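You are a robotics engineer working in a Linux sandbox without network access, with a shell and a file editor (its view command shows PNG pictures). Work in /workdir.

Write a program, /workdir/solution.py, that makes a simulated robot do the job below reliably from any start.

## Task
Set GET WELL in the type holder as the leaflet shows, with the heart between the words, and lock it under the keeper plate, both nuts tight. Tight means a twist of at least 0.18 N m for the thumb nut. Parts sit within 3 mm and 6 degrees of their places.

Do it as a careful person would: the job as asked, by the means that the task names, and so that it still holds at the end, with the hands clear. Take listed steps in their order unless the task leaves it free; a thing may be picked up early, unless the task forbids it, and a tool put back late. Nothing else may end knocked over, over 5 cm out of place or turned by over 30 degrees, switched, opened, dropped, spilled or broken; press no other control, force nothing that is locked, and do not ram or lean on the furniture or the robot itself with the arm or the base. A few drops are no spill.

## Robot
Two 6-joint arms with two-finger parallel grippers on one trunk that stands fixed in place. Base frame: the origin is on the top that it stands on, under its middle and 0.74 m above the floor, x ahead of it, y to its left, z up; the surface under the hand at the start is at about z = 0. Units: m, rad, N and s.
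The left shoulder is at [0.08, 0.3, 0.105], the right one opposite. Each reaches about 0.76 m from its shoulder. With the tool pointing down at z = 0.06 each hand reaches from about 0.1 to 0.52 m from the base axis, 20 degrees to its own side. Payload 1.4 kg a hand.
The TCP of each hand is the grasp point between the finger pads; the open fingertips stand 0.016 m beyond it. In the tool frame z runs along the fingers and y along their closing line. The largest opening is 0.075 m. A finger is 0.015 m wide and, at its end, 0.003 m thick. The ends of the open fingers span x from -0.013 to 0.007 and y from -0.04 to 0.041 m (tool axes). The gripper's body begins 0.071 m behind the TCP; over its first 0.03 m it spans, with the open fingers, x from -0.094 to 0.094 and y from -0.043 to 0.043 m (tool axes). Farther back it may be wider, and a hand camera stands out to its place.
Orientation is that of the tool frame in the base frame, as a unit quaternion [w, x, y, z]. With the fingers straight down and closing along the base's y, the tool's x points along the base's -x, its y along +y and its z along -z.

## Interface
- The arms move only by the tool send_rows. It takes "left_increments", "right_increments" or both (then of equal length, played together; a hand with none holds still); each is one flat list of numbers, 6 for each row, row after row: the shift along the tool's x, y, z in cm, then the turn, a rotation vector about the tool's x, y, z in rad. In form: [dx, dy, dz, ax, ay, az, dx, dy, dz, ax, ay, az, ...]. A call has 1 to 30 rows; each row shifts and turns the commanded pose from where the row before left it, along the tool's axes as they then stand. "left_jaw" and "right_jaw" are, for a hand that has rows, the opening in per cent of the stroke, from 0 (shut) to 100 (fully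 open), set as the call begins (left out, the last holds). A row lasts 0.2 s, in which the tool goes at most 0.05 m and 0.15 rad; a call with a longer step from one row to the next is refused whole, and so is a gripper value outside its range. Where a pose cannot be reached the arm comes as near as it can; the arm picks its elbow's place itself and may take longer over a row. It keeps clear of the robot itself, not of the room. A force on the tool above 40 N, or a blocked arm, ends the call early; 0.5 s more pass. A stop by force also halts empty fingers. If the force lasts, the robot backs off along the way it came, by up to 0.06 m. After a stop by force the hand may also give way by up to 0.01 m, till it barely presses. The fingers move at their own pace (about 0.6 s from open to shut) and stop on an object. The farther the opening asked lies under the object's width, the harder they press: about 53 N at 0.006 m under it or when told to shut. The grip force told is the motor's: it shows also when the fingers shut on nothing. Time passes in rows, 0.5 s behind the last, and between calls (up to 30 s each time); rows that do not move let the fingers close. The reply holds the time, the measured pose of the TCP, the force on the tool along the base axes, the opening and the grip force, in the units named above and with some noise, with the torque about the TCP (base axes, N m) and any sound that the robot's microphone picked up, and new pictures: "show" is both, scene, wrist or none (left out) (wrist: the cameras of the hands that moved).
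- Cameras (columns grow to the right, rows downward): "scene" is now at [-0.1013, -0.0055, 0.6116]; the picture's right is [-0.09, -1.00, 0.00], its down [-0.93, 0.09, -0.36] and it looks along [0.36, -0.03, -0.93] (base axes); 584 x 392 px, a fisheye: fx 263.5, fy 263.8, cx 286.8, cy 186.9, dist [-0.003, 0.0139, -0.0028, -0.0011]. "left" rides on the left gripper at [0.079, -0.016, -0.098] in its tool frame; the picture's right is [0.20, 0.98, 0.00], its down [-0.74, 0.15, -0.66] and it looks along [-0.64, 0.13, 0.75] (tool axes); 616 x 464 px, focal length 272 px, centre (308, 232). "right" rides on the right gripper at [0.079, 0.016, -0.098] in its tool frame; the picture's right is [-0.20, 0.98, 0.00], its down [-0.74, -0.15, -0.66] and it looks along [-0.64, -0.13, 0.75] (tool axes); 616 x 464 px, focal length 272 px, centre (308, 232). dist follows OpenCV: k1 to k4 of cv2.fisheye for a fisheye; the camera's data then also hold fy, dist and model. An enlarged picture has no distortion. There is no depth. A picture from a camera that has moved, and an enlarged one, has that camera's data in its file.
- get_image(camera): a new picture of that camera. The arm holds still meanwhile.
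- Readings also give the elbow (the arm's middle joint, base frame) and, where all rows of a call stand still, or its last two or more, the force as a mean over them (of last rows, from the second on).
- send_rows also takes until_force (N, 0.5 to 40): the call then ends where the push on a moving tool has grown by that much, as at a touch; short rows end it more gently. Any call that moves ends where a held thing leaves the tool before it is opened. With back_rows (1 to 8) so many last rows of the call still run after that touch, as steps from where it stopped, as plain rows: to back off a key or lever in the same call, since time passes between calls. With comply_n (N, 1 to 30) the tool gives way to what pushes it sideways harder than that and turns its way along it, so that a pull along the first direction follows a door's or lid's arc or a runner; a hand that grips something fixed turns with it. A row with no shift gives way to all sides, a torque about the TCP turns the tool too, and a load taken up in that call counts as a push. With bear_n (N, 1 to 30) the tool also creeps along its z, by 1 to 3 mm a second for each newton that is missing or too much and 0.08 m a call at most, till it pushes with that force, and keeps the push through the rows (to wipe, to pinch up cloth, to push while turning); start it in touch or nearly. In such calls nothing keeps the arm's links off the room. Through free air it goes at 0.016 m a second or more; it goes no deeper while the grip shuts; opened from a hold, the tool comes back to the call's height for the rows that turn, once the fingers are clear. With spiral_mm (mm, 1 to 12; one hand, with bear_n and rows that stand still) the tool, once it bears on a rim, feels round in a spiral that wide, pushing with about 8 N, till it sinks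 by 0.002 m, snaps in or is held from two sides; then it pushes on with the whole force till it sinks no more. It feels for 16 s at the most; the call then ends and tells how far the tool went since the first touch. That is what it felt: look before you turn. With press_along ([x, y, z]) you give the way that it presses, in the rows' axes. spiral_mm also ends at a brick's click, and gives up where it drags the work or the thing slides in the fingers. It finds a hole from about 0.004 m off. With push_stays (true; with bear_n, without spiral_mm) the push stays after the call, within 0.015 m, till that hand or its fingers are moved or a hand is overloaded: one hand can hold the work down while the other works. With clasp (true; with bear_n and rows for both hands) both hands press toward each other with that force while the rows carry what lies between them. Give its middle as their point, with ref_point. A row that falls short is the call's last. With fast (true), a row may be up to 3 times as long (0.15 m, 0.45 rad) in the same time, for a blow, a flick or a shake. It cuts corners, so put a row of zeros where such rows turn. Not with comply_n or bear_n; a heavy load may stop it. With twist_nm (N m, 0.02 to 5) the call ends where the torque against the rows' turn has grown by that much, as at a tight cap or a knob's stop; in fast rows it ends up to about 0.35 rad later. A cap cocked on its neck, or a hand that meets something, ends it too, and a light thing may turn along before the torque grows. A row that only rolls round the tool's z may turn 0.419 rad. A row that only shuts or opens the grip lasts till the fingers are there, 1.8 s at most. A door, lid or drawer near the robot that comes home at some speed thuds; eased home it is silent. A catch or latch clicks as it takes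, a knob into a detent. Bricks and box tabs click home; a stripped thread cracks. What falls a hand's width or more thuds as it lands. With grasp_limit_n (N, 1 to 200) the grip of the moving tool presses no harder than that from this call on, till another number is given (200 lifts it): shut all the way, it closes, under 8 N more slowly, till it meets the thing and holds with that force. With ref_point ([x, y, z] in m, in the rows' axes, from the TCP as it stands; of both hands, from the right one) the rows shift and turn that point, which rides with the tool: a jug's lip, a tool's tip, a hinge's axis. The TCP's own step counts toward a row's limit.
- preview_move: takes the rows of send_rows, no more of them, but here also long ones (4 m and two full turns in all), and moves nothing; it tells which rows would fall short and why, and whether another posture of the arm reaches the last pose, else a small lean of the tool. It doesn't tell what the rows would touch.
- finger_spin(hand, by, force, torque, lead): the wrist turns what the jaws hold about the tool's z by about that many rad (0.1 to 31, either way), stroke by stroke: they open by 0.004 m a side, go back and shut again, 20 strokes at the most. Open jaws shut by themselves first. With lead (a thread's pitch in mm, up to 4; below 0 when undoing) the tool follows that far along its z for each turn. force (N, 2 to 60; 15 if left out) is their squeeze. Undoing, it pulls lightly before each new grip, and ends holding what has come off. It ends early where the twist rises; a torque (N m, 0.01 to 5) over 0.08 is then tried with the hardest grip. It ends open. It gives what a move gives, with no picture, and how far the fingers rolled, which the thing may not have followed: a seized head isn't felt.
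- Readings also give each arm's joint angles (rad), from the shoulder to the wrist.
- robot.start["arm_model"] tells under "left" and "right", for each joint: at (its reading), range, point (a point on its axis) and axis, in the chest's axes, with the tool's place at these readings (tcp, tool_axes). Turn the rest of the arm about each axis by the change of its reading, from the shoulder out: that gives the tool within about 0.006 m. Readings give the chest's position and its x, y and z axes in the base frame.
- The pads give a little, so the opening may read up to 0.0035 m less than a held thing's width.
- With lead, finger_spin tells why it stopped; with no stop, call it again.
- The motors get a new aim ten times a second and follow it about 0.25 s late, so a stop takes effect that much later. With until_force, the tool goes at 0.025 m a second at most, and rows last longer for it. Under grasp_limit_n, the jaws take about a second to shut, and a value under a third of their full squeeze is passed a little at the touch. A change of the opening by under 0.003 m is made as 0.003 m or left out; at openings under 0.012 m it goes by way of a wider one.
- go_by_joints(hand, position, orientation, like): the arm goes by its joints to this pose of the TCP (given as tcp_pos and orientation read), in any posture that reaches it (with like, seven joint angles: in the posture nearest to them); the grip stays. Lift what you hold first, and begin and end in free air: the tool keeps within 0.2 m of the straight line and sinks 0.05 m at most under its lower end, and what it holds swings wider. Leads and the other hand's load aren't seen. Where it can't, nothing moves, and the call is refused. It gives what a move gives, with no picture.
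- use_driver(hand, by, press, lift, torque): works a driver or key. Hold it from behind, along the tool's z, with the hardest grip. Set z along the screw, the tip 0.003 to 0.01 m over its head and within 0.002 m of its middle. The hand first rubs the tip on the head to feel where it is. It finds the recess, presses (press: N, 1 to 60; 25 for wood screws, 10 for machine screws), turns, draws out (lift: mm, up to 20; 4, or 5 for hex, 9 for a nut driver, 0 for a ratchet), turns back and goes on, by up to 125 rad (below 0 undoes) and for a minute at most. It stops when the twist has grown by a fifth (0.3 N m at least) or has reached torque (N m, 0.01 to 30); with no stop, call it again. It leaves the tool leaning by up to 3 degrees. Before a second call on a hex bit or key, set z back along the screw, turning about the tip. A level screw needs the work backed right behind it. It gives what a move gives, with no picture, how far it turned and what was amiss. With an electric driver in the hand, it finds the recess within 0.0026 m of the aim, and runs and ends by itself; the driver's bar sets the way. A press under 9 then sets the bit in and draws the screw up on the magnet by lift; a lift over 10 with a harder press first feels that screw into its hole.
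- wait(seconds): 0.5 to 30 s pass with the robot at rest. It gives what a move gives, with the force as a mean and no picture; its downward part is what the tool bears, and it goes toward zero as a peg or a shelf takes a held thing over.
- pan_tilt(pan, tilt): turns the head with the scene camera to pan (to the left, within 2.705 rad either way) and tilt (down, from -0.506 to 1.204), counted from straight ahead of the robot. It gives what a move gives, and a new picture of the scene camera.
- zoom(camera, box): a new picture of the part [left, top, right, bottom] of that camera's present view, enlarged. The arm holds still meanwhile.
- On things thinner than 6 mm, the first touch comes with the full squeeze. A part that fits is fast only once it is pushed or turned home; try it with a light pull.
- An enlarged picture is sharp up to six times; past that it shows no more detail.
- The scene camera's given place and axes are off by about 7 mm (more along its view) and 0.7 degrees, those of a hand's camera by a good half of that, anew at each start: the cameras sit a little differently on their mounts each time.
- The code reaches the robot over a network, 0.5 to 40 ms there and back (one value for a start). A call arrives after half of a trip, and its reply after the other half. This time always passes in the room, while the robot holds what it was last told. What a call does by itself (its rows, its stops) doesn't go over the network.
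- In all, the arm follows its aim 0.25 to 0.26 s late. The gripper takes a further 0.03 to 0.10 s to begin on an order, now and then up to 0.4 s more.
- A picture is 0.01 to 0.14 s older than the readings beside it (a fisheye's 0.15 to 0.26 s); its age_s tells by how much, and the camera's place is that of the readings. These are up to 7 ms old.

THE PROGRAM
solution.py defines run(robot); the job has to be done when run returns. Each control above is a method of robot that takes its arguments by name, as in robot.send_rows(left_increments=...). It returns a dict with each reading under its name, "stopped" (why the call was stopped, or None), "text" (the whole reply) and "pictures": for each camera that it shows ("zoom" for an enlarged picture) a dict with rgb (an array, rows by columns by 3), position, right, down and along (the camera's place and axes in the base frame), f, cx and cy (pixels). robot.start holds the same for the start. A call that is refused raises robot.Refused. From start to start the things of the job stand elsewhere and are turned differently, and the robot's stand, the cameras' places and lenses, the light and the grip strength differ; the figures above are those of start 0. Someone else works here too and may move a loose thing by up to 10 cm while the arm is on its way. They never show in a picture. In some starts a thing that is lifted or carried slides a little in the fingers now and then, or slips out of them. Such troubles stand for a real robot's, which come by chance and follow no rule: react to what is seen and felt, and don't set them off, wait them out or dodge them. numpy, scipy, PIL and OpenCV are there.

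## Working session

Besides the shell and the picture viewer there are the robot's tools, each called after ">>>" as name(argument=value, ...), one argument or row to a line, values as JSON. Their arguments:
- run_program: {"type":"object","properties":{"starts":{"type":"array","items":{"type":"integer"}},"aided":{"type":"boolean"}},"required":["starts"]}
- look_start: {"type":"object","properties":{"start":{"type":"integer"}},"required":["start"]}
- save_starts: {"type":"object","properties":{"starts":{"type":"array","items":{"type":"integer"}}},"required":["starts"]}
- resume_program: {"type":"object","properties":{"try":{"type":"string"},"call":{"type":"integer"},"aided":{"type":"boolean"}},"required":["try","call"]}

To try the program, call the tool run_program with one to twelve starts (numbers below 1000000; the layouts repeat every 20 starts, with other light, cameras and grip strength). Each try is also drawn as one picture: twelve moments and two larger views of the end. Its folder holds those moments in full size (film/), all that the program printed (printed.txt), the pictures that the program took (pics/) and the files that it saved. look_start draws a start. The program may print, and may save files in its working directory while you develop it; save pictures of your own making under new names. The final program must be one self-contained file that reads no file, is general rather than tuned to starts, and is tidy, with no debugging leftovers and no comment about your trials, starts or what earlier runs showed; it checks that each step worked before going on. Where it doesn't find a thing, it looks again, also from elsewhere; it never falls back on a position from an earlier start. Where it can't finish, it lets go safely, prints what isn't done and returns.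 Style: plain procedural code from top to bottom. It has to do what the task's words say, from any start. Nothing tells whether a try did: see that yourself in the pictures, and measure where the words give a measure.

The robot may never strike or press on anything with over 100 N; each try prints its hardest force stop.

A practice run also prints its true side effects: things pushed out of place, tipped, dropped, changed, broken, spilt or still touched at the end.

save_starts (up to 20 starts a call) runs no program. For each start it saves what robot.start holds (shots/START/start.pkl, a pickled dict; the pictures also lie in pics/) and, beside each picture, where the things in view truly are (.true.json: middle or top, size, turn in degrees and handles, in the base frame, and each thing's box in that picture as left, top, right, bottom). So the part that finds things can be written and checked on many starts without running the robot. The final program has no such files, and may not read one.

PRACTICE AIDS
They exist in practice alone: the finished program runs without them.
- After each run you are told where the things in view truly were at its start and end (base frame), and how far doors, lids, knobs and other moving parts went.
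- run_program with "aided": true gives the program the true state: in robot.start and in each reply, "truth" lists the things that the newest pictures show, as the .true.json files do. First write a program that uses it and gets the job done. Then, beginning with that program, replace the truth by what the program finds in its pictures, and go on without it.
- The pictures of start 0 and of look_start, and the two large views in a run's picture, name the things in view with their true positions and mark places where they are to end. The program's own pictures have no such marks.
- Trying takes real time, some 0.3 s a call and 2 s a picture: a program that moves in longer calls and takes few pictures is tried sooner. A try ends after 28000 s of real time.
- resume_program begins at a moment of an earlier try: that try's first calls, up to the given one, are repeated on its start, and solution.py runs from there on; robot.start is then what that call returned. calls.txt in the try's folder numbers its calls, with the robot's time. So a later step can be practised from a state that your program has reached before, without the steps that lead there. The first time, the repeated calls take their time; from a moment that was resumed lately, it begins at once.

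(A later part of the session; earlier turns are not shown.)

```bash
cd /workdir && cat src/f_survey.py src/d_find.py
```

```text
# ---------------------------------------------------------------- keeping track of the things
#
# A thing has a kind, a pose and perhaps a sign. "seat" is its pose in the holder once it has been set there,
# "seen_by" the arm whose camera last saw it from near, and "taken" marks one that a hand has already held.

BEHIND_ARM = [(160, -420, 20), (200, -300, 20), (150, -170, 20)]
OVER_TABLE = [(250, -550, 20), (370, -400, 20), (380, -150, 20), (190, 0, 20), (380, 100, 20), (200, 200, 20), (260, 400, 20)]


def make_thing(kind, pose):
    return {"kind": kind, "pose": pose, "sign": None, "match": 0.0, "merit": 0.0,
            "seat": None, "seen_by": None, "taken": False, "looks": 0, "rounds": 0}


def loose(world, kind):
    return [thing for thing in world["things"] if thing["kind"] == kind and thing["seat"] is None]


def seated(world):
    return [thing for thing in world["things"] if thing["seat"] is not None]


def besides(things, thing):
    return [other for other in things if other is not thing]


def forget(world, thing):
    world["things"] = besides(world["things"], thing)


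def landmarks(world, but=None):
    """The things that hide others and are no loose blocks or nuts."""
    return besides([thing for thing in world["things"] if thing["seat"] is not None or thing["kind"] in ("holder", "plate")], but)


def holder_solids(world, but=None):
    """The holder's body and all that sits in it."""
    return solids_of([world["holder"]])[:1] + solids_of(besides(seated(world), but))


def move_holder(world, pose):
    """Notes the holder's pose, and that of all that sits in it."""
    world["holder"]["pose"] = pose
    for thing in seated(world):
        thing["pose"] = pose @ thing["seat"]


def is_on_holder(world, thing):
    return (np.abs(apply(inverse(world["holder"]["pose"]), middle_of(thing))[:2]) < [128, 40]).all()


def is_clear(sighting):
    return sighting["score"] > 0.55 and sighting["merit"] > 1.5


def note(world, sighting, arm=None):
    """Notes a sighting of a block or a nut, from afar or by an arm from near; it renews what is known of the same thing."""
    kind, middle, seen_by = sighting["kind"], middle_of(sighting), arm["name"] if arm and is_clear(sighting) else None
    if middle[0] > 590 or (is_on_holder(world, sighting) and sighting["merit"] < 1.6 and not seen_by):
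        return
    for thing in sorted(world["things"], key=lambda thing: length(middle_of(thing) - middle)):
        distinct = thing["seat"] is not None or (seen_by and thing["seen_by"] == seen_by) or thing["sign"] != sighting["sign"]
        if thing["kind"] == kind and length(middle_of(thing) - middle) < (14 if distinct else 24):
            if thing["seat"] is None and (seen_by or (not thing["seen_by"] and sighting["merit"] > thing["merit"])):
                thing.update(sighting, seen_by=seen_by)
            return
    world["things"].append({**make_thing(kind, sighting["pose"]), **sighting, "seen_by": seen_by})


def make_way(world, arm=None):
    """Parks every arm but the one that is to work."""
    for other in world["arms"].values():
        if other is not arm and not other["parked"]:
            park(other)


def nearest_arm(world, point):
    return min(world["arms"].values(), key=lambda arm: length(point - arm["base"]) + 150 * (arm["name"] == "left"))


def lookouts(world, arm, point):
    """Takes the hand to where its camera looks steeply down on a point, from one side after the other."""
    swing = np.arctan2(*(point - arm["base"])[1::-1])
    make_way(world, arm)
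    for roll in (0, 1.5, -1.5):
        axes = [turn(Z * swing) @ turn(Y * lean) @ turn(Z * roll) @ DOWNWARD for lean in sorted(np.arange(-7, 7) / 10, key=abs)]
        tools = [shift(point) @ way @ shift(-Z * distance) for distance in (105, 75) for way in axes]
        tools = [tool for tool in tools if joint_room(arm, tool) > 0.05 and polar(arm, tool)[1] > 140]
        tool = next((tool for tool in tools if clear_of_itself(arm, [tool])), None)
        if tool is not None:
            travel(arm, tool, gap=STROKE)
            yield look(arm)


def filled_holder(world, view):
    """The shape of the holder with the blocks and the plate that sit in it, as a camera sees them past one another."""
    parts, back = [world["holder"]] + seated(world), inverse(world["holder"]["pose"])
    return make_shape([placed(back @ part["pose"], visible_edges(view, SHAPES[part["kind"]], part["pose"], solids_of(besides(parts, part))))
                       for part in parts if part["kind"] != "nut"])


def fit_holder(world, arm, view, reach):
    """Finds the holder in a picture, most likely within a reach of where it was; says whether it is there."""
    holder, shape = world["holder"], filled_holder(world, view)
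    others = hand_solids(arm) + solids_of([thing for thing in world["things"] if thing["taken"] and thing["seat"] is None])
    spread, reach = [3, 3, 1, 0.005, 0.005, 0.02], reach if holder["seen_by"] == arm["name"] else 40
    (pose, score), rival = fit_edges(view, shape, holder["pose"], spread, min(reach, 2.5), others), 0
    if reach > 5 or score < 0.65:
        reach = max(4 * reach, 5) if reach < 5 else reach
        angles = np.arange(-5, 6) if reach > 20 else np.arange(-2, 3)
        found = search_edges(view, shape, holder["pose"], [20, 20, 1.5, 0.006, 0.006, 0.05],
                             lattice(min(reach / 5, 2.5), reach, reach, 0), angles * DEGREE, others, 6)
        pose, score = found if found[1] > score else (pose, score)
        pockets_off = [pose @ shift(X * count * POCKET_PITCH) for count in (-2, -1, 1, 2)]
        rival = max(fit_edges(view, shape, other, spread, 1.5, others)[1] for other in pockets_off)
    seen = score > max(0.5, rival - 0.05)
    if seen:
        holder["seen_by"] = arm["name"]
        move_holder(world, pose)
    return seen


def find_holder(world):
    """Finds the holder exactly, from where a hand camera sees the whole of it."""
    middle = middle_of(world["holder"])
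    arm = nearest_arm(world, middle)
    make_way(world, arm)
    swing = np.arctan2(*(middle - arm["base"])[1::-1])
    travel(arm, from_polar(arm, [swing, min(length(middle - arm["base"]) + 55, 380), 150, -0.15, 0, -swing]))
    views = itertools.chain([look(arm)], lookouts(world, arm, middle))
    if not any(fit_holder(world, arm, view, 30) for view in views):
        raise RuntimeError("the type holder is not where the scene camera shows it")


def scene_views(world):
    """Enlarged pictures from the scene camera that together take in the whole table."""
    make_way(world)
    whole = world["robot"].pan_tilt(pan=0.0, tilt=1.1)["pictures"]["scene"]
    views = []
    for x, y in itertools.product((110, 390), (-560, -330, -100, 110, 300)):
        ray = apply(inverse(camera_pose(whole)), [x, y, 10])
        pixel = np.array([whole["cx"], whole["cy"]]) + whole["f"] * np.arctan2(length(ray[:2]), ray[2]) * unit(ray[:2])
        reply = world["robot"].zoom(camera="scene", box=np.round(np.r_[pixel - 56, pixel + 56]).astype(int).tolist())
        views.append(make_view(reply["pictures"]["zoom"]))
    return views


def survey(world):
    """Notes all that the scene camera shows, and the free spots of the mat. The holder tells how far that camera is off."""
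    views, holder = scene_views(world), world["holder"]
    shown = find_holder_and_plate(views)
    if not holder["seen_by"]:
        if "holder" not in shown:
            raise RuntimeError("the type holder is not to be seen")
        move_holder(world, shown["holder"])
        find_holder(world)
        world["scene_shift"] = shift((holder["pose"] - shown["holder"])[:3, 3] * [1, 1, 0])
    if "plate" in shown and not any(thing["kind"] == "plate" for thing in world["things"]):
        world["things"].append(make_thing("plate", world["scene_shift"] @ shown["plate"]))
    views = [{**view, "pose": world["scene_shift"] @ view["pose"]} for view in views]
    for view in views:
        for sighting in things_in(view, known=seated(world)):
            note(world, sighting)
    top = top_view(views, MAT_TOP)
    room = cv2.distanceTransform(np.pad(mat_mask(top), 1).astype(np.uint8), cv2.DIST_L2, 5)[1:-1, 1:-1] * MAP_STEP
    world["spots"] = list(on_level(top, np.argwhere(room[::8, ::8] > 42)[:, ::-1] * 8.0, MAT_TOP))


def glance_at_holder(world, arm, view):
    """Renews the holder's pose from a picture, if that shows it from near."""
    middle = middle_of(world["holder"])
    if in_picture(view, project(view, middle)) and length(middle - view["pose"][:3, 3]) < 280:
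        fit_holder(world, arm, view, 3)


def look_about(world, arm, view, point=None, reach=np.inf):
    """Looks closely at the patches in the hand camera's view that it hasn't yet accounted for: at all, or those about a point."""
    hand, eye, spots = hand_solids(arm), view["pose"][:3, 3], []
    glance_at_holder(world, arm, view)
    for kind in ("block", "nut"):
        known = [thing for thing in world["things"] if thing["seat"] is not None or thing["seen_by"] == arm["name"]]
        covering = solids_of([thing for thing in known if thing["kind"] in (kind, "block")])
        for pixels in patches(view, kind, hand + covering):
            spot = on_level(view, pixels.mean(0), 17)
            new = all(length(spot - other) > 15 for other in spots)
            if new and length(spot - eye) < 380 and (point is None or length(spot - point) < reach):
                spots.append(spot)
                for sighting in things_in(look_closely(arm, spot, 45), hand, landmarks(world), spot):
                    note(world, sighting, arm)


def look_round(world, point, sides):
    """Looks about a point with a hand camera, from so many sides."""
    arm = nearest_arm(world, point)
    for view in itertools.islice(lookouts(world, arm, point), sides):
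        look_about(world, arm, view)


# ---------------------------------------------------------------- finding the things in a picture

def tilted(angles, axes=1, spin=4):
    """Turns that tilt a thing by the angles (in degrees) about so many of its level axes, at every heading."""
    ways = [np.array([np.sin(a), np.cos(a), 0]) for a in np.arange(axes) * np.pi / axes]
    tilts = np.array([turn(way * angle * DEGREE) for angle in angles for way in ways])
    return (np.array([turn(Z * a) for a in np.arange(0, 360, spin) * DEGREE])[:, None] @ tilts).reshape(-1, 4, 4)


# How a thing may rest, the commonest way first: the turns, how many to try, how far the tilt may differ, and a bonus.
RESTING = {
    "block": [(tilted([0]), 2, 0.015, 0.06), (tilted([14, 28], 6), 5, 0.15, 0), (tilted([90]), 2, 0.04, 0.03),
              (tilted([90, 107]) @ turn(Z * np.pi / 2), 2, 0.08, 0.02), (tilted([180]), 2, 0.03, 0.03),
              (tilted(range(42, 170, 14), 12, 8), 8, 0.2, 0)],
    "nut": [(tilted([0], spin=360), 1, 0.02, 0.06), (tilted([180], spin=360), 1, 0.02, 0.03),
            (tilted([56, 90]), 3, 0.05, 0.02), (tilted(range(15, 170, 15), spin=10), 5, 0.2, 0)]}
CLEAR_MERITS = {"block": 2.05, "nut": 1.75}
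SIGN_STEP, MAP_STEP = 0.4, 2.0
SIGNS = sign_masks(SIGN_STEP)


def colour_masks(view, kind):
    """Masks of the pixels that may show a block's brass, or a nut's dark grey at several limits of brightness."""
    scale = view["f"] / view["pose"][2, 3]
    red, green, blue = colours(view, 1.0 if kind == "block" else 1.5)
    if kind == "block":
        yellow = np.log(np.maximum(green, 0.75 * red) / blue)
        brass = (yellow > np.clip(np.median(yellow), 0, 0.3) + 0.33) & (red > 0.6 * green)
        brass = cv2.morphologyEx(brass.astype(np.uint8), cv2.MORPH_OPEN, square(0.6 * scale))
        return [cv2.morphologyEx(brass, cv2.MORPH_CLOSE, square(1.5 * scale)) > 0]
    greenness, warmth = hues(view)
    grey = (greenness < 0.12) & (np.abs(warmth) < 0.45)
    masks = [green < np.where(grey, limit, share * limit) for share in (0, 0.3) for limit in (110, 80, 58, 42)]
    return [cv2.morphologyEx(mask.astype(np.uint8), cv2.MORPH_OPEN, square(3 * scale + 1)) > 0 for mask in masks]


def widths_of(view, pixels):
    """The least and the greatest width of a patch, if it lies just above the table."""
    middle = pixels.mean(0)
    distance = length(on_level(view, middle, 17) - view["pose"][:3, 3]) * unit(camera_rays(view, middle))[2] ** 1.5
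    return np.sort(cv2.minAreaRect(pixels.astype(np.float32))[1]) * distance / view["f"]


def patches(view, kind, covering):
    """The pixels of each patch that is coloured and sized like things of a kind, leaving out what the solids cover."""
    covered = cv2.dilate(outline_mask(view, covering).astype(np.uint8), square(2.5 * view["f"] / view["pose"][2, 3])) > 0
    narrowest, shortest, longest = {"block": (10, 16, 85), "nut": (14, 22, 48)}[kind]
    found = []
    for mask in colour_masks(view, kind):
        for pixels in pieces(mask & ~covered, 40):
            width, size = widths_of(view, pixels)
            compact = len(pixels) > 0.2 * cv2.contourArea(cv2.convexHull(pixels.astype(np.int32)))
            again = any(length(pixels.mean(0) - other.mean(0)) < 0.2 * len(other) ** 0.5 and len(pixels) > 0.85 * len(other)
                        for other in found)
            if width > narrowest and shortest < size < longest and compact and not again and in_picture(view, pixels, 0).all():
                found.append(pixels)
    return found


def outline_guesses(view, kind, pixels, turns, count, highest):
    """The poses, out of the given turns and up to a height above the table, whose outlines are most like a patch."""
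    ways = np.c_[np.cos(np.arange(24) * np.pi / 12), np.sin(np.arange(24) * np.pi / 12)]
    corners = (CORNERS[kind] - MIDDLES[kind]) @ turns[:, :3, :3].transpose(0, 2, 1)
    heights, middle = MAT_TOP / 2 + 1 - corners[..., 2].min(1, keepdims=True), pixels.mean(0, keepdims=True)
    outlines = ((project(view, corners + on_level(view, middle, heights)[:, None]) - middle) @ ways.T).max(1)
    outline, drops = ((pixels - middle) @ ways.T).max(0), view["pose"][2, 3] - heights
    scales = np.clip(outline.mean() / outlines.mean(1, keepdims=True), 1, drops / (drops - highest))
    miss = outline - scales * outlines
    offsets = miss @ ways / 12
    errors = (miss - offsets @ ways.T).std(1)
    poses = turns.copy()
    poses[:, :3, 3] = on_level(view, middle + offsets, view["pose"][2, 3] - drops / scales) - turns[:, :3, :3] @ MIDDLES[kind]
    guesses = []
    for _ in range(count):
        guesses.append(poses[errors.argmin()])
        alike = (np.abs(poses[:, :3, 0] @ guesses[-1][:3, 0]) > 0.97) & (poses[:, :3, 2] @ guesses[-1][:3, 2] > 0.97)
        errors[alike] = np.inf
    return guesses


def facing(view, pose):
    """How squarely a block's face is turned to the camera, from -1 to 1."""
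    return unit(view["pose"][:3, 3] - apply(pose, Z * BLOCK_TOP)) @ pose[:3, 2]


def read_sign(view, pose):
    """The sign on a block's face, how well it matches, and the block's pose turned to the sign's top."""
    if facing(view, pose) < 0.3:
        return None, 0.0, pose
    face = pose @ shift(Z * (BLOCK_TOP + 0.5))
    _, green, blue = (np.log(flat_picture(view, colour, face, 8, 9, SIGN_STEP) + 2) for colour in colours(view, 0.6))
    eye = apply(inverse(face), view["pose"][:3, 3])
    relief, blur = eye[:2] / eye[2] * [1, -1] / SIGN_STEP, max(1.0, 0.9 * length(eye) / view["f"] / SIGN_STEP)
    matches = []
    for (name, mask), half_turns in itertools.product(SIGNS.items(), (0, 1)):
        mask = np.rot90(mask, 2 * half_turns).astype(np.float32)
        mask = np.max([cv2.warpAffine(mask, np.c_[np.eye(2), share * relief], mask.shape[::-1]) for share in (-0.5, 0, 0.5)], 0)
        pattern = cv2.GaussianBlur(mask, (0, 0), blur)[3:-3, 2:-2].copy()
        match = max(cv2.matchTemplate(ink, pattern, cv2.TM_CCOEFF_NORMED).max() for ink in (-green, 0.7 * blue - green))
        matches.append((float(match), name, half_turns))
    match, name, half_turns = max(matches)
    return (name, match, pose @ turn(Z * np.pi * half_turns)) if match > 0.72 else (None, 0.0, pose)


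def fit_thing(view, kind, pose, spread, reach, others):
    """A sighting of a thing near a pose: its pose, its sign, and a merit for how well the picture bears them out."""
    if reach > 3:
        pose, score = search_edges(view, SHAPES[kind], pose, spread, lattice(2, reach, reach, 0), others=others, tries=2)
    else:
        pose, score = fit_edges(view, SHAPES[kind], pose, spread, reach, others)
    sign, match, pose = read_sign(view, pose) if kind == "block" and score > 0.3 else (None, 0.0, pose)
    blank = kind == "block" and sign is None and facing(view, pose) > 0.5
    return {"kind": kind, "pose": pose, "sign": sign, "match": match, "score": score,
            "merit": score + 0.4 * match - 0.15 * blank + 0.9}


def overlap(view, pixels, corners):
    """How much of a patch and of the outline of some corners is common to both."""
    patch, outline = np.zeros(view["rgb"].shape[:2], np.uint8), outline_mask(view, [corners])
    cv2.fillConvexPoly(patch, cv2.convexHull(pixels.astype(np.int32)), 1)
    return (outline & (patch > 0)).sum() / (outline | (patch > 0)).sum()


def best_of(fits):
    return max(fits, key=lambda fit: fit["merit"])


def fit_patch(view, kind, pixels, others):
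    """The block or nut that a patch shows, in whatever way it rests; from near, also on top of other things."""
    fits, near = [], view["pose"][2, 3] < 400
    for highest, (turns, count, sway, bonus) in itertools.product((0, 40) if near else (0,), RESTING[kind][:6 if near else -1]):
        for guess in outline_guesses(view, kind, pixels, turns, count, highest):
            fit = fit_thing(view, kind, guess, [4, 4, 3 + highest / 20, sway, sway, 0.15], 1.3 if kind == "block" else 8, others)
            fit["merit"] += overlap(view, pixels, apply(fit["pose"], CORNERS[kind])) - 0.9 + bonus - highest / 1000
            fits.append(fit)
        if best_of(fits)["merit"] > CLEAR_MERITS[kind]:
            break
    return best_of(fits)


def fit_touching(view, kind, pixels, covering, others):
    """The things that a patch shows: one, or several blocks that touch, which are peeled off one by one."""
    size = widths_of(view, pixels)[1]
    whole = [fit_patch(view, kind, pixels, others)] if size < 50 else []
    if kind == "nut" or size < 30 or (whole and whole[0]["merit"] > 1.55):
        return whole
    along = pixels @ np.linalg.eigh(np.cov(pixels.T))[1][:, 1]
    along = (along - along.min()) / np.ptp(along) * size
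    first = best_of([fit_patch(view, kind, end, others) for depth in (18, 25) for end in (pixels[along < depth], pixels[along > size - depth])])
    if first["merit"] < max([1.3] + [fit["merit"] for fit in whole]):
        return whole
    hull, covering = cv2.convexHull(pixels.astype(np.float32)), covering + solids_of([first])
    rests = [rest for rest in patches(view, kind, covering) if cv2.pointPolygonTest(hull, rest.mean(0), False) > 0]
    return [first] + [fit for rest in rests if len(rest) < 0.85 * len(pixels)
                      for fit in fit_touching(view, kind, rest, covering, others + solids_of([first]))]


def one_each(fits):
    """The sightings that are worth noting, only the best where several show the same thing."""
    fits = sorted((fit for fit in fits if fit["merit"] > 1.3 and -8 < middle_of(fit)[2] < 70), key=lambda fit: -fit["merit"])
    return [fit for k, fit in enumerate(fits) if all(length(middle_of(fit) - middle_of(other)) > 14 for other in fits[:k])]


def things_in(view, hand=(), known=(), near=None):
    """The blocks and nuts that a picture shows besides the hand and the known things; all, or those about a point."""
    fits = []
    for kind in ("block", "nut"):
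        covering = [*hand, *solids_of([thing for thing in known if thing["kind"] == kind])]
        for pixels in patches(view, kind, covering):
            if near is None or length(on_level(view, pixels, near[2]) - near).min() < 28:
                fits += fit_touching(view, kind, pixels, covering, [*hand, *solids_of(known)])
    return one_each(fits)


def fit_plate(view, about, others):
    """The keeper plate near a pose: on its rest, on the mat, or lying across or against other things."""
    spread, fits = [20, 20, 8, 0.15, 0.15, 0.05], []
    lying = [standing(*about[:2, 3], floor, heading(about)) @ on_floor("plate", turn(Y * slope) @ turn(X * roll * DEGREE))
             for slope in (0, 0.08, -0.08, 0.16, -0.16) for roll in (0, 14, -14, 28, -28, 45, -45)
             for floor in (REST_TOP, MAT_TOP, HOLDER_TOP, 38)]
    for pose in [about] + lying:
        fits.append(search_edges(view, PLATE, pose, spread, lattice(2.5, 25, 25, 0), np.arange(-3, 4) * DEGREE, others, 3))
        if fits[-1][1] > 0.88:
            break
    for _ in range(3):
        fits.append(search_edges(view, PLATE, best_fit(fits)[0], spread, lattice(2, 12, 12, 10), others=others))
    pose, score = best_fit(fits)
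    return {"kind": "plate", "pose": pose, "sign": None, "match": 0.0, "score": score, "merit": score + 0.8}


def top_view(views, level):
    """The pictures joined into one of a level plane, as a camera would see it from far above."""
    top = {"f": 1e5 / MAP_STEP, "centre": np.array([279.5, 159.5]),
           "pose": standing(280, -140, 1e5 + level, np.pi / 2) @ DOWNWARD, "rgb": np.zeros((320, 560, 3), np.uint8)}
    points = on_level(top, np.dstack(np.meshgrid(np.arange(560), np.arange(320))), level)
    best = np.ones(points.shape[:2])
    for view in views:
        pixels = project(view, points)
        off_centre = np.abs(2 * pixels / view["rgb"].shape[1::-1] - 1).max(-1)
        top["rgb"][off_centre < best] = sample(view["rgb"], pixels)[off_centre < best]
        best = np.minimum(best, off_centre)
    return top


def find_bar(top, mask, level, size, widest):
    """The pose of the long piece of a mask that is nearest to a size, or None."""
    bars = []
    for pixels in pieces(cv2.morphologyEx(mask.astype(np.uint8), cv2.MORPH_CLOSE, square(3)), 60):
        middle, sides, angle = cv2.minAreaRect(on_level(top, pixels, level)[:, :2].astype(np.float32))
        angle = angle * DEGREE + (np.pi / 2 if sides[1] > sides[0] else 0)
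        if abs(max(sides) - size) < 0.25 * size and min(sides) < widest:
            bars.append((abs(max(sides) - size), standing(*middle, level, angle)))
    return min(bars, key=lambda bar: bar[0])[1] if bars else None


def find_holder_and_plate(views):
    """Where the scene's pictures show the holder, by its red stripe, and the blue plate, as far as they show them."""
    top = top_view(views, HOLDER_TOP)
    red, green, blue = colours(top, 0.5)
    stripe = find_bar(top, (red > 1.45 * green) & (red > 1.35 * blue), HOLDER_TOP, 180, 14)
    plate = find_bar(top, plate_mask(top), REST_TOP + PLATE_THICKNESS, 236, 65)
    found = {} if plate is None else {"plate": plate @ shift(-Z * PLATE_THICKNESS)}
    if stripe is not None:
        mat, sides = mat_mask(top).astype(np.float32), [stripe @ turn(Z * angle) @ shift(Y * 32.5) for angle in (0, np.pi)]
        found["holder"] = min(sides, key=lambda side: flat_picture(top, mat, side, 110, 14, MAP_STEP).mean())
    return found
```

```bash
cd /workdir && cat src/g_plan.py; cat dev/b2.py; cat dev/w1.py | head -120
```

```text
# ---------------------------------------------------------------- choosing grips and places

MOST_LEAN, HOVER, SWEEP = 38 * DEGREE, 45.0, 1.75
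PLAY, CRAMPED_PLAY = 7.0, 3.5
ALIKE = {"block": [np.eye(4)], "plate": [np.eye(4), turn(Z * np.pi)],
         "nut": [turn(Z * angle) for angle in np.arange(0, 360, 30) * DEGREE]}
LEANS = np.arange(-180, 180) * DEGREE
LEANING = np.array([DOWNWARD @ turn(Y * lean) for lean in LEANS])
BODY_POINTS = np.array(list(itertools.product(np.linspace(-94, 94, 11), np.linspace(-60, 60, 7), (-71, -101))))


def laying(kind, held):
    """How to lay a held thing down as upright as may be: the cost, its pose when let go and the pose it tips into."""
    poses, each = LEANING @ held, np.arange(len(LEANS))
    heights = -(poses[:, 2, :3] @ (CORNERS[kind] - MIDDLES[kind]).T).min(1)
    ends = (each + np.argmin([np.roll(heights, 1), heights, np.roll(heights, -1)], 0) - 1) % len(each)
    for _ in range(8):
        ends = ends[ends]
    falls, tilts = np.abs(wrap(LEANS[ends] - LEANS)), np.arccos(np.clip(poses[ends, 2, 2], -1, 1))
    doubt = 9 if kind == "block" else 3
    tilts = np.max([np.roll(tilts, degrees) for degrees in range(-doubt, doubt + 1)], 0)
    costs = 5 * tilts + 1.5 * falls + 8 * np.maximum(falls - 0.3, 0) + 0.5 * np.abs(LEANS)
    best = np.where(np.abs(LEANS) <= MOST_LEAN, costs, np.inf).argmin()
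    return costs[best], on_floor(kind, poses[best]), on_floor(kind, poses[ends[best]])


def make_grip(kind, width, tip, spin, lean, cost=0.0, depth=0.0):
    """A way to hold a thing: the tool comes from above, spun by a rotation vector and leaning about its closing line."""
    tool = shift(tip) @ turn(spin * DEGREE) @ turn(X * np.pi) @ turn(Y * lean * DEGREE) @ shift(Z * (depth - FINGERTIP))
    return {"tool": tool, "width": width, "cost": cost, "relay": 6 + laying(kind, inverse(tool))[0]}


# With the first grips a thing can be set in its place; the others serve to lay it ready for those.
SETTING_GRIPS = {
    "block": [make_grip("block", 18, (2.5 * np.cos(spin * DEGREE), 0, 15.3), Z * spin, lean, abs(lean) / 10 + spin / 180)
              for spin, lean in ((0, 0), (0, -12), (180, 0), (180, -12), (180, 12))],
    "plate": [make_grip("plate", 40, (ahead, 0, low), Z * 0, lean, abs(lean) / 10 + abs(ahead - 38) / 10 + low + 2.5)
              for ahead in (38, 0) for low in (-2.5, 1.0) for lean in (0, -15, 15)],
    "nut": [make_grip("nut", 28, (0, 0, 8.5), Z * 0, 0)]}
FETCHING_GRIPS = {
    "block": [make_grip("block", 18, (0, 0, 15 + abs(lean) / 12), Z * spin, lean) for spin in (0, 180) for lean in range(-36, 37, 6)]
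    + [make_grip("block", 23.5, (0, 0, 15.5 + abs(lean) / 12), Z * spin, lean, 4) for spin in (42, 138, 222, 318) for lean in range(-36, 37, 6)]
    + [make_grip("block", 26, (0, 0, 8.5), Z * spin, lean, 0.3, 2) for spin in (0, 180) for lean in range(48, 313, 6)]
    + [make_grip("block", 16, (0, 0, 12), Z * spin, lean, 0.1, 3) for spin in (90, -90) for lean in range(0, 360, 6)]
    + [make_grip("block", 25, (0, 0, 12.8), X * spin, lean, 1.5, 2) for spin in (90, -90) for lean in range(0, 360, 15)],
    "plate": [make_grip("plate", 40, (ahead, 0, low), Z * 0, lean, abs(ahead) / 30 + low / 2 + 1.25)
              for ahead in range(-60, 61, 30) for low in (-2.5, 1.0, 2.5) for lean in range(-30, 31, 15)]
    + [make_grip("plate", 10.3 + askew / 20, (ahead, side * 14.8, low), -X * side * askew, lean, abs(ahead) / 30 + low / 2 + 3 + askew / 10)
       for ahead in (-50, 0, 50) for side in (-1, 1) for low in (-2.5, 1.0) for askew in (0, 14, 28) for lean in range(-30, 31, 15)],
    "nut": [make_grip("nut", 28, (0, 0, 13.5), Z * 0, lean, (4.5 - depth) / 2, depth)
            for depth in (4.5, 0.5) for lean in range(0, 360, 9)]}


def hand_outline(gap):
    """Points on the fingers, the gripper's body and the camera, in the tool's frame."""
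    levels = ((16, -6, 3), (10, -12, 3.5), (4, -17, 5), (-8, -26, 7), (-25, -37, 14), (-50, -50, 28))
    fingers = [(x, side * (gap / 2 + y), z) for z, back, thick in levels for x in np.linspace(back, 6, 5)
               for y in (0, thick) for side in (-1, 1)]
    return np.vstack([fingers, HAND_BODY, box(15, 35, -115, -75) + X * 80])


def clearance(points, things):
    """The least distance of the points from the things."""
    least = np.inf
    for thing in things:
        local = apply(inverse(thing["pose"]), points)
        for corners in SHAPES[thing["kind"]]["solids"]:
            least = min(least, length(local - np.clip(local, corners.min(0), corners.max(0))).min())
    return least


def hover_over(tool):
    return tool @ shift(-Z * HOVER)


def lean_of(tool):
    return np.pi - tilt_of(tool)


def is_doubtful(thing):
    return not thing["seen_by"] and thing["merit"] < 1.6


def obstacles(world, thing):
    return [other for other in besides(world["things"], thing) if other["kind"] in ("holder", "plate") or not is_doubtful(other)]


def effort(arm, tool, gap, things, least_free=1.5):
    """How awkward it is to bring the hand to a pose between the things; infinite where it can't be done."""
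    room = min(joint_room(arm, tool), joint_room(arm, hover_over(tool)))
    if lean_of(tool) > MOST_LEAN + 0.1 or room < 0.02:
        return np.inf
    points, body = apply(tool, hand_outline(gap)), apply(tool, BODY_POINTS)
    from_base, from_pole = length((points - arm["base"])[:, :2]).min(), length(points[:, :2]).min()
    forearm_from_pole = length(np.linspace(arm["base"], apply(tool, -TOOL_OFFSET), 16)[:, :2]).min()
    near = [thing for thing in things if length(middle_of(thing) - tool[:3, 3]) < (290 if thing["kind"] in ("holder", "plate") else 180)]
    free = min(clearance(np.vstack([points, points - 15 * tool[:3, 2]]), near), body[:, 2].min() - MAT_TOP - 4,
               clearance(body, near) - 9 if body[:, 2].min() < 75 else np.inf)
    if free < least_free or from_pole < 45 or forearm_from_pole < 28 or polar(arm, tool)[1] < 110:
        return np.inf
    failures = sum(farthest(tool, other, HAND_BODY) < 22 for other in arm["failed"])
    shortfalls = [lean_of(tool) - 0.45, 0.3 - room, 1.3 - joints_for(arm, tool)[2], 8 - free,
                  110 - min(from_base, from_pole), 70 - forearm_from_pole]
    return 4 * lean_of(tool) ** 2 + 2.5 * failures + np.maximum(shortfalls, 0) @ [12, 8, 25, 0.4, 0.03, 0.15]


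def picking_effort(world, arm, thing, pose, grip, play=PLAY):
    """The effort to take a thing at a pose with a grip and so much play on either side, with the fingertips off the floor."""
    tool = pose @ grip["tool"]
    if lean_of(tool) > MOST_LEAN + 0.1:
        return np.inf
    floor = apply(pose, CORNERS[thing["kind"]])[:, 2].min()
    tips = apply(tool, box(6, grip["width"] / 2 + play, FINGERTIP, FINGERTIP))
    if tips[:, 2].min() < min(floor, MAT_TOP) - 1:
        return np.inf
    return grip["cost"] + effort(arm, tool, grip["width"] + 2 * play, obstacles(world, thing), 1.5 if play == PLAY else 0.3)


def rolled_to(world, arm, seat, on_nut, roll):
    """A nut's seat, turned about the stud till the wrist that holds the nut so stands at a roll."""
    for _ in range(6):
        seat = seat @ turn(Z * wrap(roll - polar(arm, world["holder"]["pose"] @ seat @ on_nut)[5]))
    return seat


def stroke(world, arm, seat, on_nut, rolls):
    """The tool's poses that turn a nut on its stud through the wrist's rolls."""
    return [world["holder"]["pose"] @ rolled_to(world, arm, seat, on_nut, roll) @ on_nut for roll in rolls]


def best_seating(world, arm, kind, seat, on_thing):
    """The least effort to seat a thing that the tool holds so, and the seat turned to suit."""
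    seats = [seat @ alike for alike in ALIKE[kind]]
    if kind == "nut":
        seats = [rolled_to(world, arm, seat, on_thing, 1.3)]
        if min(joint_room(arm, tool) for tool in stroke(world, arm, seat, on_thing, np.linspace(-SWEEP, SWEEP, 7))) < 0.08:
            return np.inf, seat
    return min(((effort(arm, world["holder"]["pose"] @ way @ on_thing, 30, []), way) for way in seats), key=lambda way: way[0])


def cheapest_first(ways):
    return sorted((way for way in ways if way[0] < np.inf), key=lambda way: way[0])


def setting_grips(world, kind, seat):
    """The arms and grips with which a thing can be seated, each with its cost."""
    ways = cheapest_first((best_seating(world, arm, kind, seat, grip["tool"])[0] + 12 * (name == "left" and kind != "nut"), arm, grip)
                          for name, arm in world["arms"].items() for grip in SETTING_GRIPS[kind])
    if not ways:
        raise RuntimeError(f"no hand reaches the place for the {kind}")
    return ways


def all_grips(world, kind, seat):
    """The arms and grips to take a thing with, each with its cost; without a seat only those to lay it down again."""
    setting = [] if seat is None else setting_grips(world, kind, seat)
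    ahead = setting[0][0] if setting else 0
    return cheapest_first(setting + [(ahead + grip["relay"] + 3 * (name == "left"), arm, grip)
                                     for name, arm in world["arms"].items() for grip in FETCHING_GRIPS[kind]])


def ways_to_take(world, thing, pose, grips, play, margin):
    """The ways to take a thing at a pose, each as cost, arm, grip and the thing's pose, up to a margin above the cheapest."""
    ways, least = [], np.inf
    for (cost, arm, grip), alike in itertools.product(grips, ALIKE[thing["kind"]]):
        if cost > least + margin:
            break
        ways.append((cost + picking_effort(world, arm, thing, pose @ alike, grip, play), arm, grip, pose @ alike))
        least = min(least, ways[-1][0])
    return cheapest_first(ways)


def can_get_to(arm, tool, margin=10):
    return clear_of_itself(arm, [hover_over(tool), tool], margin)


def choose_grip(world, thing, seat):
    """The arm, the grip and its play to pick a thing up with, or None; turns a symmetrical thing's pose to suit.

    Each arm sees a thing in a slightly different place, so with every look the one that saw it last is favoured more.
    """
    centred = cheapest_first((cost + 8 * max(thing["looks"] - 2, 0) * (arm["name"] != thing["seen_by"]), arm, grip)
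                             for cost, arm, grip in all_grips(world, thing["kind"], seat))
    off_centre = [(cost, arm, {**grip, "tool": grip["tool"] @ shift(X * aside)}) for cost, arm, grip in centred for aside in (-5, 5)]
    for grips, play, margin in ((centred, PLAY, 10), (centred, CRAMPED_PLAY, 5), (off_centre, CRAMPED_PLAY, 0)):
        ways = []
        for cost, arm, grip, pose in ways_to_take(world, thing, thing["pose"], grips, play, 10):
            away = np.abs(polar(arm, pose @ grip["tool"]) - polar(arm, tool_now(arm)))[3:].sum()
            ways.append((cost + 0.3 * away + arm["parked"], arm, grip, pose))
        for _, arm, grip, pose in cheapest_first(ways)[:40]:
            make_way(world, arm)
            if can_get_to(arm, pose @ grip["tool"], margin):
                thing["pose"] = pose
                return arm, grip, play
    return None


def choose_spot(world, arm, seat):
    """A pose on a free part of the mat in which to let go of the arm's load, from where it is best taken on to its seat."""
    load = arm["load"]
    kind, others, (_, laid, resting) = load["kind"], besides(world["things"], load), laying(load["kind"], load["held"])
    grips, here = all_grips(world, kind, seat), load["pose"][:3, 3]
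    spots = sorted(world["spots"], key=lambda spot: 0.15 * length(spot - here)
                   + max(abs(length(spot - hand["base"]) - 290) for hand in (arm, grips[0][1])))
    spots, ways = [spot for spot in spots if clearance(spot[None] + Z * 12, others) > 35], []
    free = np.reshape(spots, (-1, 3))
    for some in (spots[:60:4], spots[60:300:12]):
        for spot, angle in itertools.product(some, np.arange(0, 360, 30) * DEGREE):
            ground = standing(*spot, angle)
            if kind == "plate" and any(length(free - point).min() > 14 for point in apply(ground @ laid, np.outer([-100, -50, 50, 100], X))):
                continue
            cost = effort(arm, ground @ laid @ inverse(load["held"]), load["width"] + 2 * PLAY, others)
            if cost < np.inf and clearance(apply(ground @ laid, CORNERS[kind]), others) > 15:
                onward = ways_to_take(world, load, ground @ resting, grips, PLAY, -1)
                ways.append((cost + 0.004 * length(spot - here) + (onward[0][0] - grips[0][0] if onward else 50), ground @ laid))
        if ways and min(way[0] for way in ways) < (8 if tilt_of(resting) < 0.5 else 22):
            break
    for _, pose in cheapest_first(ways)[:12]:
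        if can_get_to(arm, pose @ inverse(load["held"])):
            return pose
    survey(world)
    raise RuntimeError(f"there is no free spot to lay a {kind} down")


from dv import *
import sys
L=loadlog(sys.argv[1]);ims=[]
for i in map(int,sys.argv[2:]):
    while not (isinstance(L[i][2],dict) and L[i][2]['pictures']): i-=1
    p=pic(L,i);im=(255*(p['rgb'][:,:,::-1]/255.)**0.75).astype('u1');im=cv2.resize(im,(480,362),interpolation=cv2.INTER_AREA);cv2.putText(im,str(i),(5,22),0,0.8,(0,0,255),2);ims.append(im)
while len(ims)%3: ims.append(0*ims[0])
cv2.imwrite('/tmp/a.png',np.vstack([np.hstack(ims[k:k+3]) for k in range(0,len(ims),3)]))
def tn(t): return '%s:%s'%(t['kind'],t['sign'])
def _tl(w): return ['%s%s %.2f/%.2f %s%s%s'%(t['sign'] or t['kind'],'' if tilt_of(t['pose'])<.1 else '/t%d'%(tilt_of(t['pose'])/DEGREE),t['match'],t['merit'],middle_of(t).round().astype(int),'!' if t['seen_by'] else '','T' if t['taken'] else '') for t in w['things'] if t['seat'] is None]
_LT=[]
def _things(w,tag):
    l=_tl(w);new=[x for x in l if x not in _LT];_LT[:]=l
    if new or tag=='survey': say(tag,' | '.join(l if tag=='survey' else new))
watch('survey',lambda r,n,w:(_things(w,'survey'),say('shift',w['scene_shift'][:3,3])))
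watch('look_about',lambda r,n,w,a,*k:_things(w,'  about'))
SC=[]
def _sc(name):
    f=globals()[name]
    def g(view,shape,*a,**k):
        r=f(view,shape,*a,**k);SC.append(([n for n in SHAPES if SHAPES[n] is shape]+['?'])[0][0]+'%.2f'%r[1]);return r
    globals()[name]=g
_sc('fit_edges');_sc('search_edges')
def sc(n=4):
    r=' '.join(SC[-n:]);SC.clear();return r
watch('find_holder',lambda r,n,w:say('holder',ps(w['holder']['pose']),n))
watch('choose_grip',lambda r,n,w,t,s:say('grip',tn(t),ps(t['pose']),*(['NONE'] if r is None else [r[0]['name'],'w',r[1]['width'],'set' if any(r[1] is g for g in SETTING_GRIPS[t['kind']]) else 'relay','lean %.0f'%(lean_of(t['pose']@r[1]['tool'])/DEGREE),'play',r[2]]),'calls',n))
watch('find_again',lambda r,n,w,a,t,v:say(' found',r,tn(t),ps(t['pose']),'s %.2f m %.2f %.2f'%(t.get('score',0),t.get('merit',0),t['match'])))
watch('study',lambda r,n,w,t:say(' studied',tn(t),n))
def hs(t):
    off=inverse(t['grip']['tool'])@inverse(t['held']);return 'held off %s %s'%(off[:3,3].round(1),(turn_of(off)/DEGREE).round(1))
watch('pick_up',lambda r,n,w,a,t,g,p:say(' picked',n,'gap %.1f'%gap_now(a),hs(t),t['seen_held'],sc(3)))
watch('choose_spot',lambda r,n,w,a,s:say(' spot',ps(r)))
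watch('lay_down',lambda r,n,w,a,s:say(' laid',n))
def _si(r,n,w,a,s,reach):
    R=w['holder']['pose'][:3,:3];d=r@R
    say('  sight',(d.mean(0) if len(d)>2 else d.ravel()).round(1),'max %.1f'%length(r[:,:2]).max(),hs(a['load']),ps(w['holder']['pose']),sc(3),'F',a['reading'][a['name']+'_force'])
watch('sight',_si)
watch('sits_right',lambda r,n,w,a,t,s:say(' sits',r,tn(t),dd(inverse(w['holder']['pose'])@t['pose'],s),sc(3)))
watch('free_hands',lambda r,n,w:say('freed',w['fallen'] and ps(w['fallen']['pose'])))
watch('fit_arm',lambda r,n,arm,S:say('calibrated',arm['name'],arm['offsets']*1e3,arm['mount'][:3,3],'grid',ps(arm['grid']),len(S)))
watch('turn_nut',lambda r,n,w,a,s,o:say('  turn',r,'h %.1f'%(s[2,3]-11),'T',a['reading'][a['name']+'_ft_torque'],'gf',a['reading'][a['name']+'_gripper_force'],'roll %.2f'%polar(a,tool_now(a))[5]))
watch('draw_tight',lambda r,n,w,a,s:say('  tight',r,n,'h %.1f'%(s[2,3]-11),[e[2][a['name']+'_ft_torque'][2] for e in LOG[-n:]]))
MV=[]
watch('move_to',lambda r,n,a,t,within=1.0,points=HAND_POINTS,**k:(MV.append(n),say('   move_to off',n,'%.1f/%.1f'%(farthest(tool_now(a),t,points),within),'elbow %.2f'%joints_now(a)[2]) if farthest(tool_now(a),t,points)>within+1 else 0))
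```

```bash
cd /workdir && sed -n 108,116p runs/030_start62/calls.txt | cut -c1-200; grep -v "sight" runs/030_start62/printed.txt | sed -n 95,260p | cut -c1-200
```

```text
108 146.6 s preview_move
109 150.4 s send_rows
110 151.9 s send_rows
111 152.7 s go_by_joints
112 152.7 s preview_move
113 157.4 s send_rows
114 157.4 s get_image
115 157.5 s zoom
116 157.7 s zoom
[668]  picked 13 gap 17.2 held off [-0.   0.2  0.1] [ 0.5 -0.   0.1] True b0.84 b0.86 b0.88
Trying the heart in pocket 4 again, as the block does not find its place.
[714] freed None
Trying the heart in pocket 4 again, as the block does not find its place.
[760] freed None
Trying the heart in pocket 4 again, as the block does not find its place.
[810] freed None
[811]  spot (247.0 -205.0 5.0 yaw -150.3 tilt 0.2)
[820]  laid 10
[821] grip block:heart (247.0 -204.9 5.1 yaw -150.3 tilt 0.3) right w 18 set lean 0 play 7.0 calls 1
[824]   about holder 0.00/0.00 [314 -64  23]! | heart 0.98/2.28 [ 248 -206   18]!T
[824]  found True block:heart (248.0 -205.8 6.1 yaw -150.1 tilt 0.1) s 0.89 m 2.28 0.98
[833]  picked 9 gap 17.2 held off [-0.  -0.   0.1] [-0.1 -0.1  0.1] True b0.84 b0.89 b0.88
Trying the heart in pocket 4 again, as the block does not find its place.
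[883] freed None
Trying the heart in pocket 4 again, as the block does not find its place.
[929] freed None
Trying the heart in pocket 4 again, as the block does not find its place.
[979] freed None
[980]  spot (247.0 -204.9 5.1 yaw -150.3 tilt 0.3)
[990]  laid 11
[991] grip block:heart (247.0 -204.9 5.1 yaw -150.3 tilt 0.4) right w 18 set lean 0 play 7.0 calls 1
[994]   about holder 0.00/0.00 [315 -64  24]! | heart 0.98/2.30 [ 249 -203   18]!T
[994]  found True block:heart (249.0 -202.7 6.1 yaw -150.1 tilt 0.1) s 0.91 m 2.30 0.98
[1006]  picked 12 gap 17.2 held off [ 0.5  0.  -0.1] [0.3 0.2 0. ] True b0.82 b0.88 b0.90
Trying the heart in pocket 4 again, as the block does not find its place.
[1057] freed None
Trying the heart in pocket 4 again, as the block does not find its place.
[1106] freed None
Trying the heart in pocket 4 again, as the block does not find its place.
[1156] freed None
[1157]  spot (247.0 -204.9 5.2 yaw -150.3 tilt 0.6)
Trying the heart in pocket 4 again, as something is in the way of the right hand.
[1163] freed None
[1164]  spot (263.0 -300.9 5.2 yaw 179.7 tilt 0.6)
[1172]    move_to off 5 5.1/2.0 elbow 2.23
[1175]  laid 12
[1176] grip block:heart (263.1 -300.9 5.2 yaw 179.7 tilt 0.6) right w 18 set lean 1 play 7.0 calls 1
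[1181]    move_to off 5 5.3/4.0 elbow 2.08
[1183]   about holder 0.00/0.00 [316 -64  23]! | heart 0.98/2.31 [ 264 -296   18]!T
[1183]  found True block:heart (264.4 -295.8 6.2 yaw -179.8 tilt 0.1) s 0.92 m 2.31 0.98
[1188]    move_to off 5 3.5/2.0 elbow 2.11
[1193]    move_to off 5 3.9/1.5 elbow 2.16
[1199]    move_to off 5 3.6/1.0 elbow 2.19
[1205]    move_to off 5 4.6/1.0 elbow 2.19
[1208]  picked 25 gap 17.2 held off [-0.1 -0.2 -0.5] [-0.8 -0.  -0.3] True b0.91 b0.91 b0.92
Trying the heart in pocket 4 again, as the block does not find its place.
[1261] freed None
[1269]    move_to off 5 3.5/2.0 elbow 1.47
Trying the heart in pocket 4 again, as the type holder is not where it was.
[1308] freed None
[1324] holder (319.8 -61.6 23.9 yaw -84.0 tilt 0.2) 3
[1324] survey holder 0.00/0.00 [320 -62  24]! | plate 0.00/0.00 [423 -77  18] | heart 0.98/2.31 [315 -52  51]!T | nut/t91 0.00/1.31 [ 158 -735   18] | L 0.97/0.00 [ 277 -373   19] | nut/t89 0.00/1.32 
[1324] shift [5.43 0.03 0.  ]
Trying the heart in pocket 4 again, as something is in the way of the right hand.
[1330] freed None
[1331]  spot (246.9 -93.0 5.2 yaw -30.4 tilt 0.6)
[1342]  laid 12
[1343] grip block:heart (247.0 -93.1 5.1 yaw -30.4 tilt 0.5) right w 18 set lean 1 play 7.0 calls 1
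[1353]   about holder 0.00/0.00 [317 -64  23]! | heart 0.97/2.35 [248 -91  17]!T
[1353]  found True block:heart (248.0 -90.8 4.7 yaw -30.2 tilt 0.2) s 0.92 m 2.35 0.97
Trying the heart in pocket 4 again, as something is in the way of the right hand.
[1362] freed None
[1363] grip block:heart (248.0 -90.8 4.7 yaw -30.2 tilt 0.2) right w 18 set lean 12 play 7.0 calls 1
[1372]   about heart 0.96/2.34 [249 -90  18]!T
[1372]  found True block:heart (248.9 -90.2 5.8 yaw -30.3 tilt 0.1) s 0.94 m 2.34 0.96
[1388]    move_to off 5 2.7/1.0 elbow 2.05
[1394]    move_to off 5 5.2/1.0 elbow 2.01
Trying the heart in pocket 4 again, as the fingers have missed their hold.
[1398] freed None
[1399] grip block:heart (248.7 -88.8 6.4 yaw -30.3 tilt 0.3) right w 18 set lean 0 play 7.0 calls 1
[1410]   about heart 0.97/2.35 [249 -91  17]!T
[1410]  found True block:heart (248.5 -90.9 4.9 yaw -30.3 tilt 0.2) s 0.92 m 2.35 0.97
[1420]    move_to off 5 3.7/1.5 elbow 2.04
[1432]  picked 22 gap 17.2 held off [-0.2  0.1  0.2] [ 0.5 -0.   0. ] True b0.72 b0.79 b0.90
Trying the heart in pocket 4 again, as the block does not find its place.
[1478] freed None
Trying the heart in pocket 4 again, as the type holder is not where it was.
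[1521] freed None
[1537] holder (320.9 -63.0 24.2 yaw -84.1 tilt 0.2) 3
[1537] survey holder 0.00/0.00 [321 -63  24]! | plate 0.00/0.00 [423 -77  18] | heart 0.97/2.35 [315 -54  51]!T | nut/t91 0.00/1.31 [ 158 -735   18] | L 0.97/0.00 [ 277 -373   19] | nut/t89 0.00/1.32 
[1537] shift [ 5.1  -0.33  0.  ]
Trying the heart in pocket 4 again, as the block has slid in the fingers.
[1554] freed None
[1555]  spot (247.0 -92.8 5.2 yaw 179.9 tilt 1.0)
[1563]    move_to off 5 4.8/2.0 elbow 2.10
[1566]  laid 12
[1567] grip block:heart (247.0 -92.9 5.1 yaw 179.9 tilt 0.6) right w 18 set lean 1 play 7.0 calls 1
[1572]    move_to off 5 6.0/4.0 elbow 1.81
[1575]   about holder 0.00/0.00 [318 -64  23]! | heart 0.97/2.29 [245 -90  18]!T
[1575]  found True block:heart (245.5 -90.3 6.1 yaw 178.9 tilt 0.1) s 0.91 m 2.29 0.97
[1585]    move_to off 5 6.8/1.5 elbow 1.88
[1591]    move_to off 5 3.9/1.0 elbow 1.93
[1597]    move_to off 5 3.0/1.0 elbow 1.93
[1600]  picked 25 gap 17.2 held off [0.6 0.  2.2] [ 0.4  0.9 -0.1] True b0.84 b0.89 b0.93
Trying the heart in pocket 4 again, as the block does not find its place.
[1646] freed None
[1651]    move_to off 5 3.6/2.0 elbow 1.44
Trying the heart in pocket 4 again, as the type holder is not where it was.
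[1667] freed None
[1683] holder (322.0 -63.9 24.2 yaw -84.2 tilt 0.2) 3
[1683] survey holder 0.00/0.00 [322 -64  24]! | plate 0.00/0.00 [423 -77  18] | heart 0.97/2.29 [318 -54  51]!T | nut/t91 0.00/1.31 [ 158 -735   18] | L 0.97/0.00 [ 277 -373   19] | nut/t89 0.00/1.32 
[1683] shift [ 5.25 -0.46  0.  ]
[1691]    move_to off 5 5.1/2.0 elbow 1.38
Trying the heart in pocket 4 again, as the type holder is not where it was.
[1703] freed None
[1719] holder (321.8 -64.0 24.2 yaw -84.1 tilt 0.1) 3
[1719] survey holder 0.00/0.00 [322 -64  24]! | plate 0.00/0.00 [423 -77  18] | heart 0.97/2.29 [321 -53  51]!T | nut/t91 0.00/1.31 [ 158 -735   18] | L 0.97/0.00 [ 277 -373   19] | nut/t89 0.00/1.32 
[1719] shift [ 5.08 -0.54  0.  ]
[1720]  spot (247.1 -125.0 5.1 yaw 119.6 tilt 0.5)
Trying the heart in pocket 4 again, as something is in the way of the right hand.
[1726] freed None
[1727]  spot (279.1 -237.1 5.2 yaw 89.7 tilt 0.7)
Trying the heart in pocket 4 again, as something is in the way of the right hand.
[1733] freed None
[1734]  spot (246.9 -205.0 5.2 yaw -150.4 tilt 0.6)
Trying the heart in pocket 4 again, as something is in the way of the right hand.
[1740] freed None
[1741]  spot (263.0 -316.9 5.2 yaw -150.4 tilt 0.7)
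Trying the heart in pocket 4 again, as something is in the way of the right hand.
[1747] freed None
[1748]  spot (407.1 -253.1 5.2 yaw 89.6 tilt 0.6)
Trying the heart in pocket 4 again, as something is in the way of the right hand.
Not done: the heart in pocket 4, the W in pocket 5, the E in pocket 6, the L in pocket 7, the L in pocket 8, the keeper plate, the left nut, the right nut; the heart in pocket 4 takes too many tries.
[1754] freed None
[1755]  spot (247.1 -77.1 5.1 yaw -30.4 tilt 0.4)
Trying to clear the hands again, as something is in the way of the right hand.
[1762] freed None
[1763]  spot (247.1 -413.0 5.2 yaw 59.8 tilt 0.7)
Trying to clear the hands again, as something is in the way of the right hand.
[1770] freed None
[1771]  spot (407.1 -413.0 5.1 yaw 59.8 tilt 0.4)
Trying to clear the hands again, as the right arm stopped: stopped in row 9 (right hand): the held thing left the tool; the commanded pose is now the measured one.
[1774] freed (392.1 -408.4 47.0 yaw 59.6 tilt 0.8)
calls 1776 cpu 196
```

```bash
cd /workdir/dev && python3 b2.py 030_start62 105 114 120 125 218 232 304 343 346
```

```text
(no output)
```

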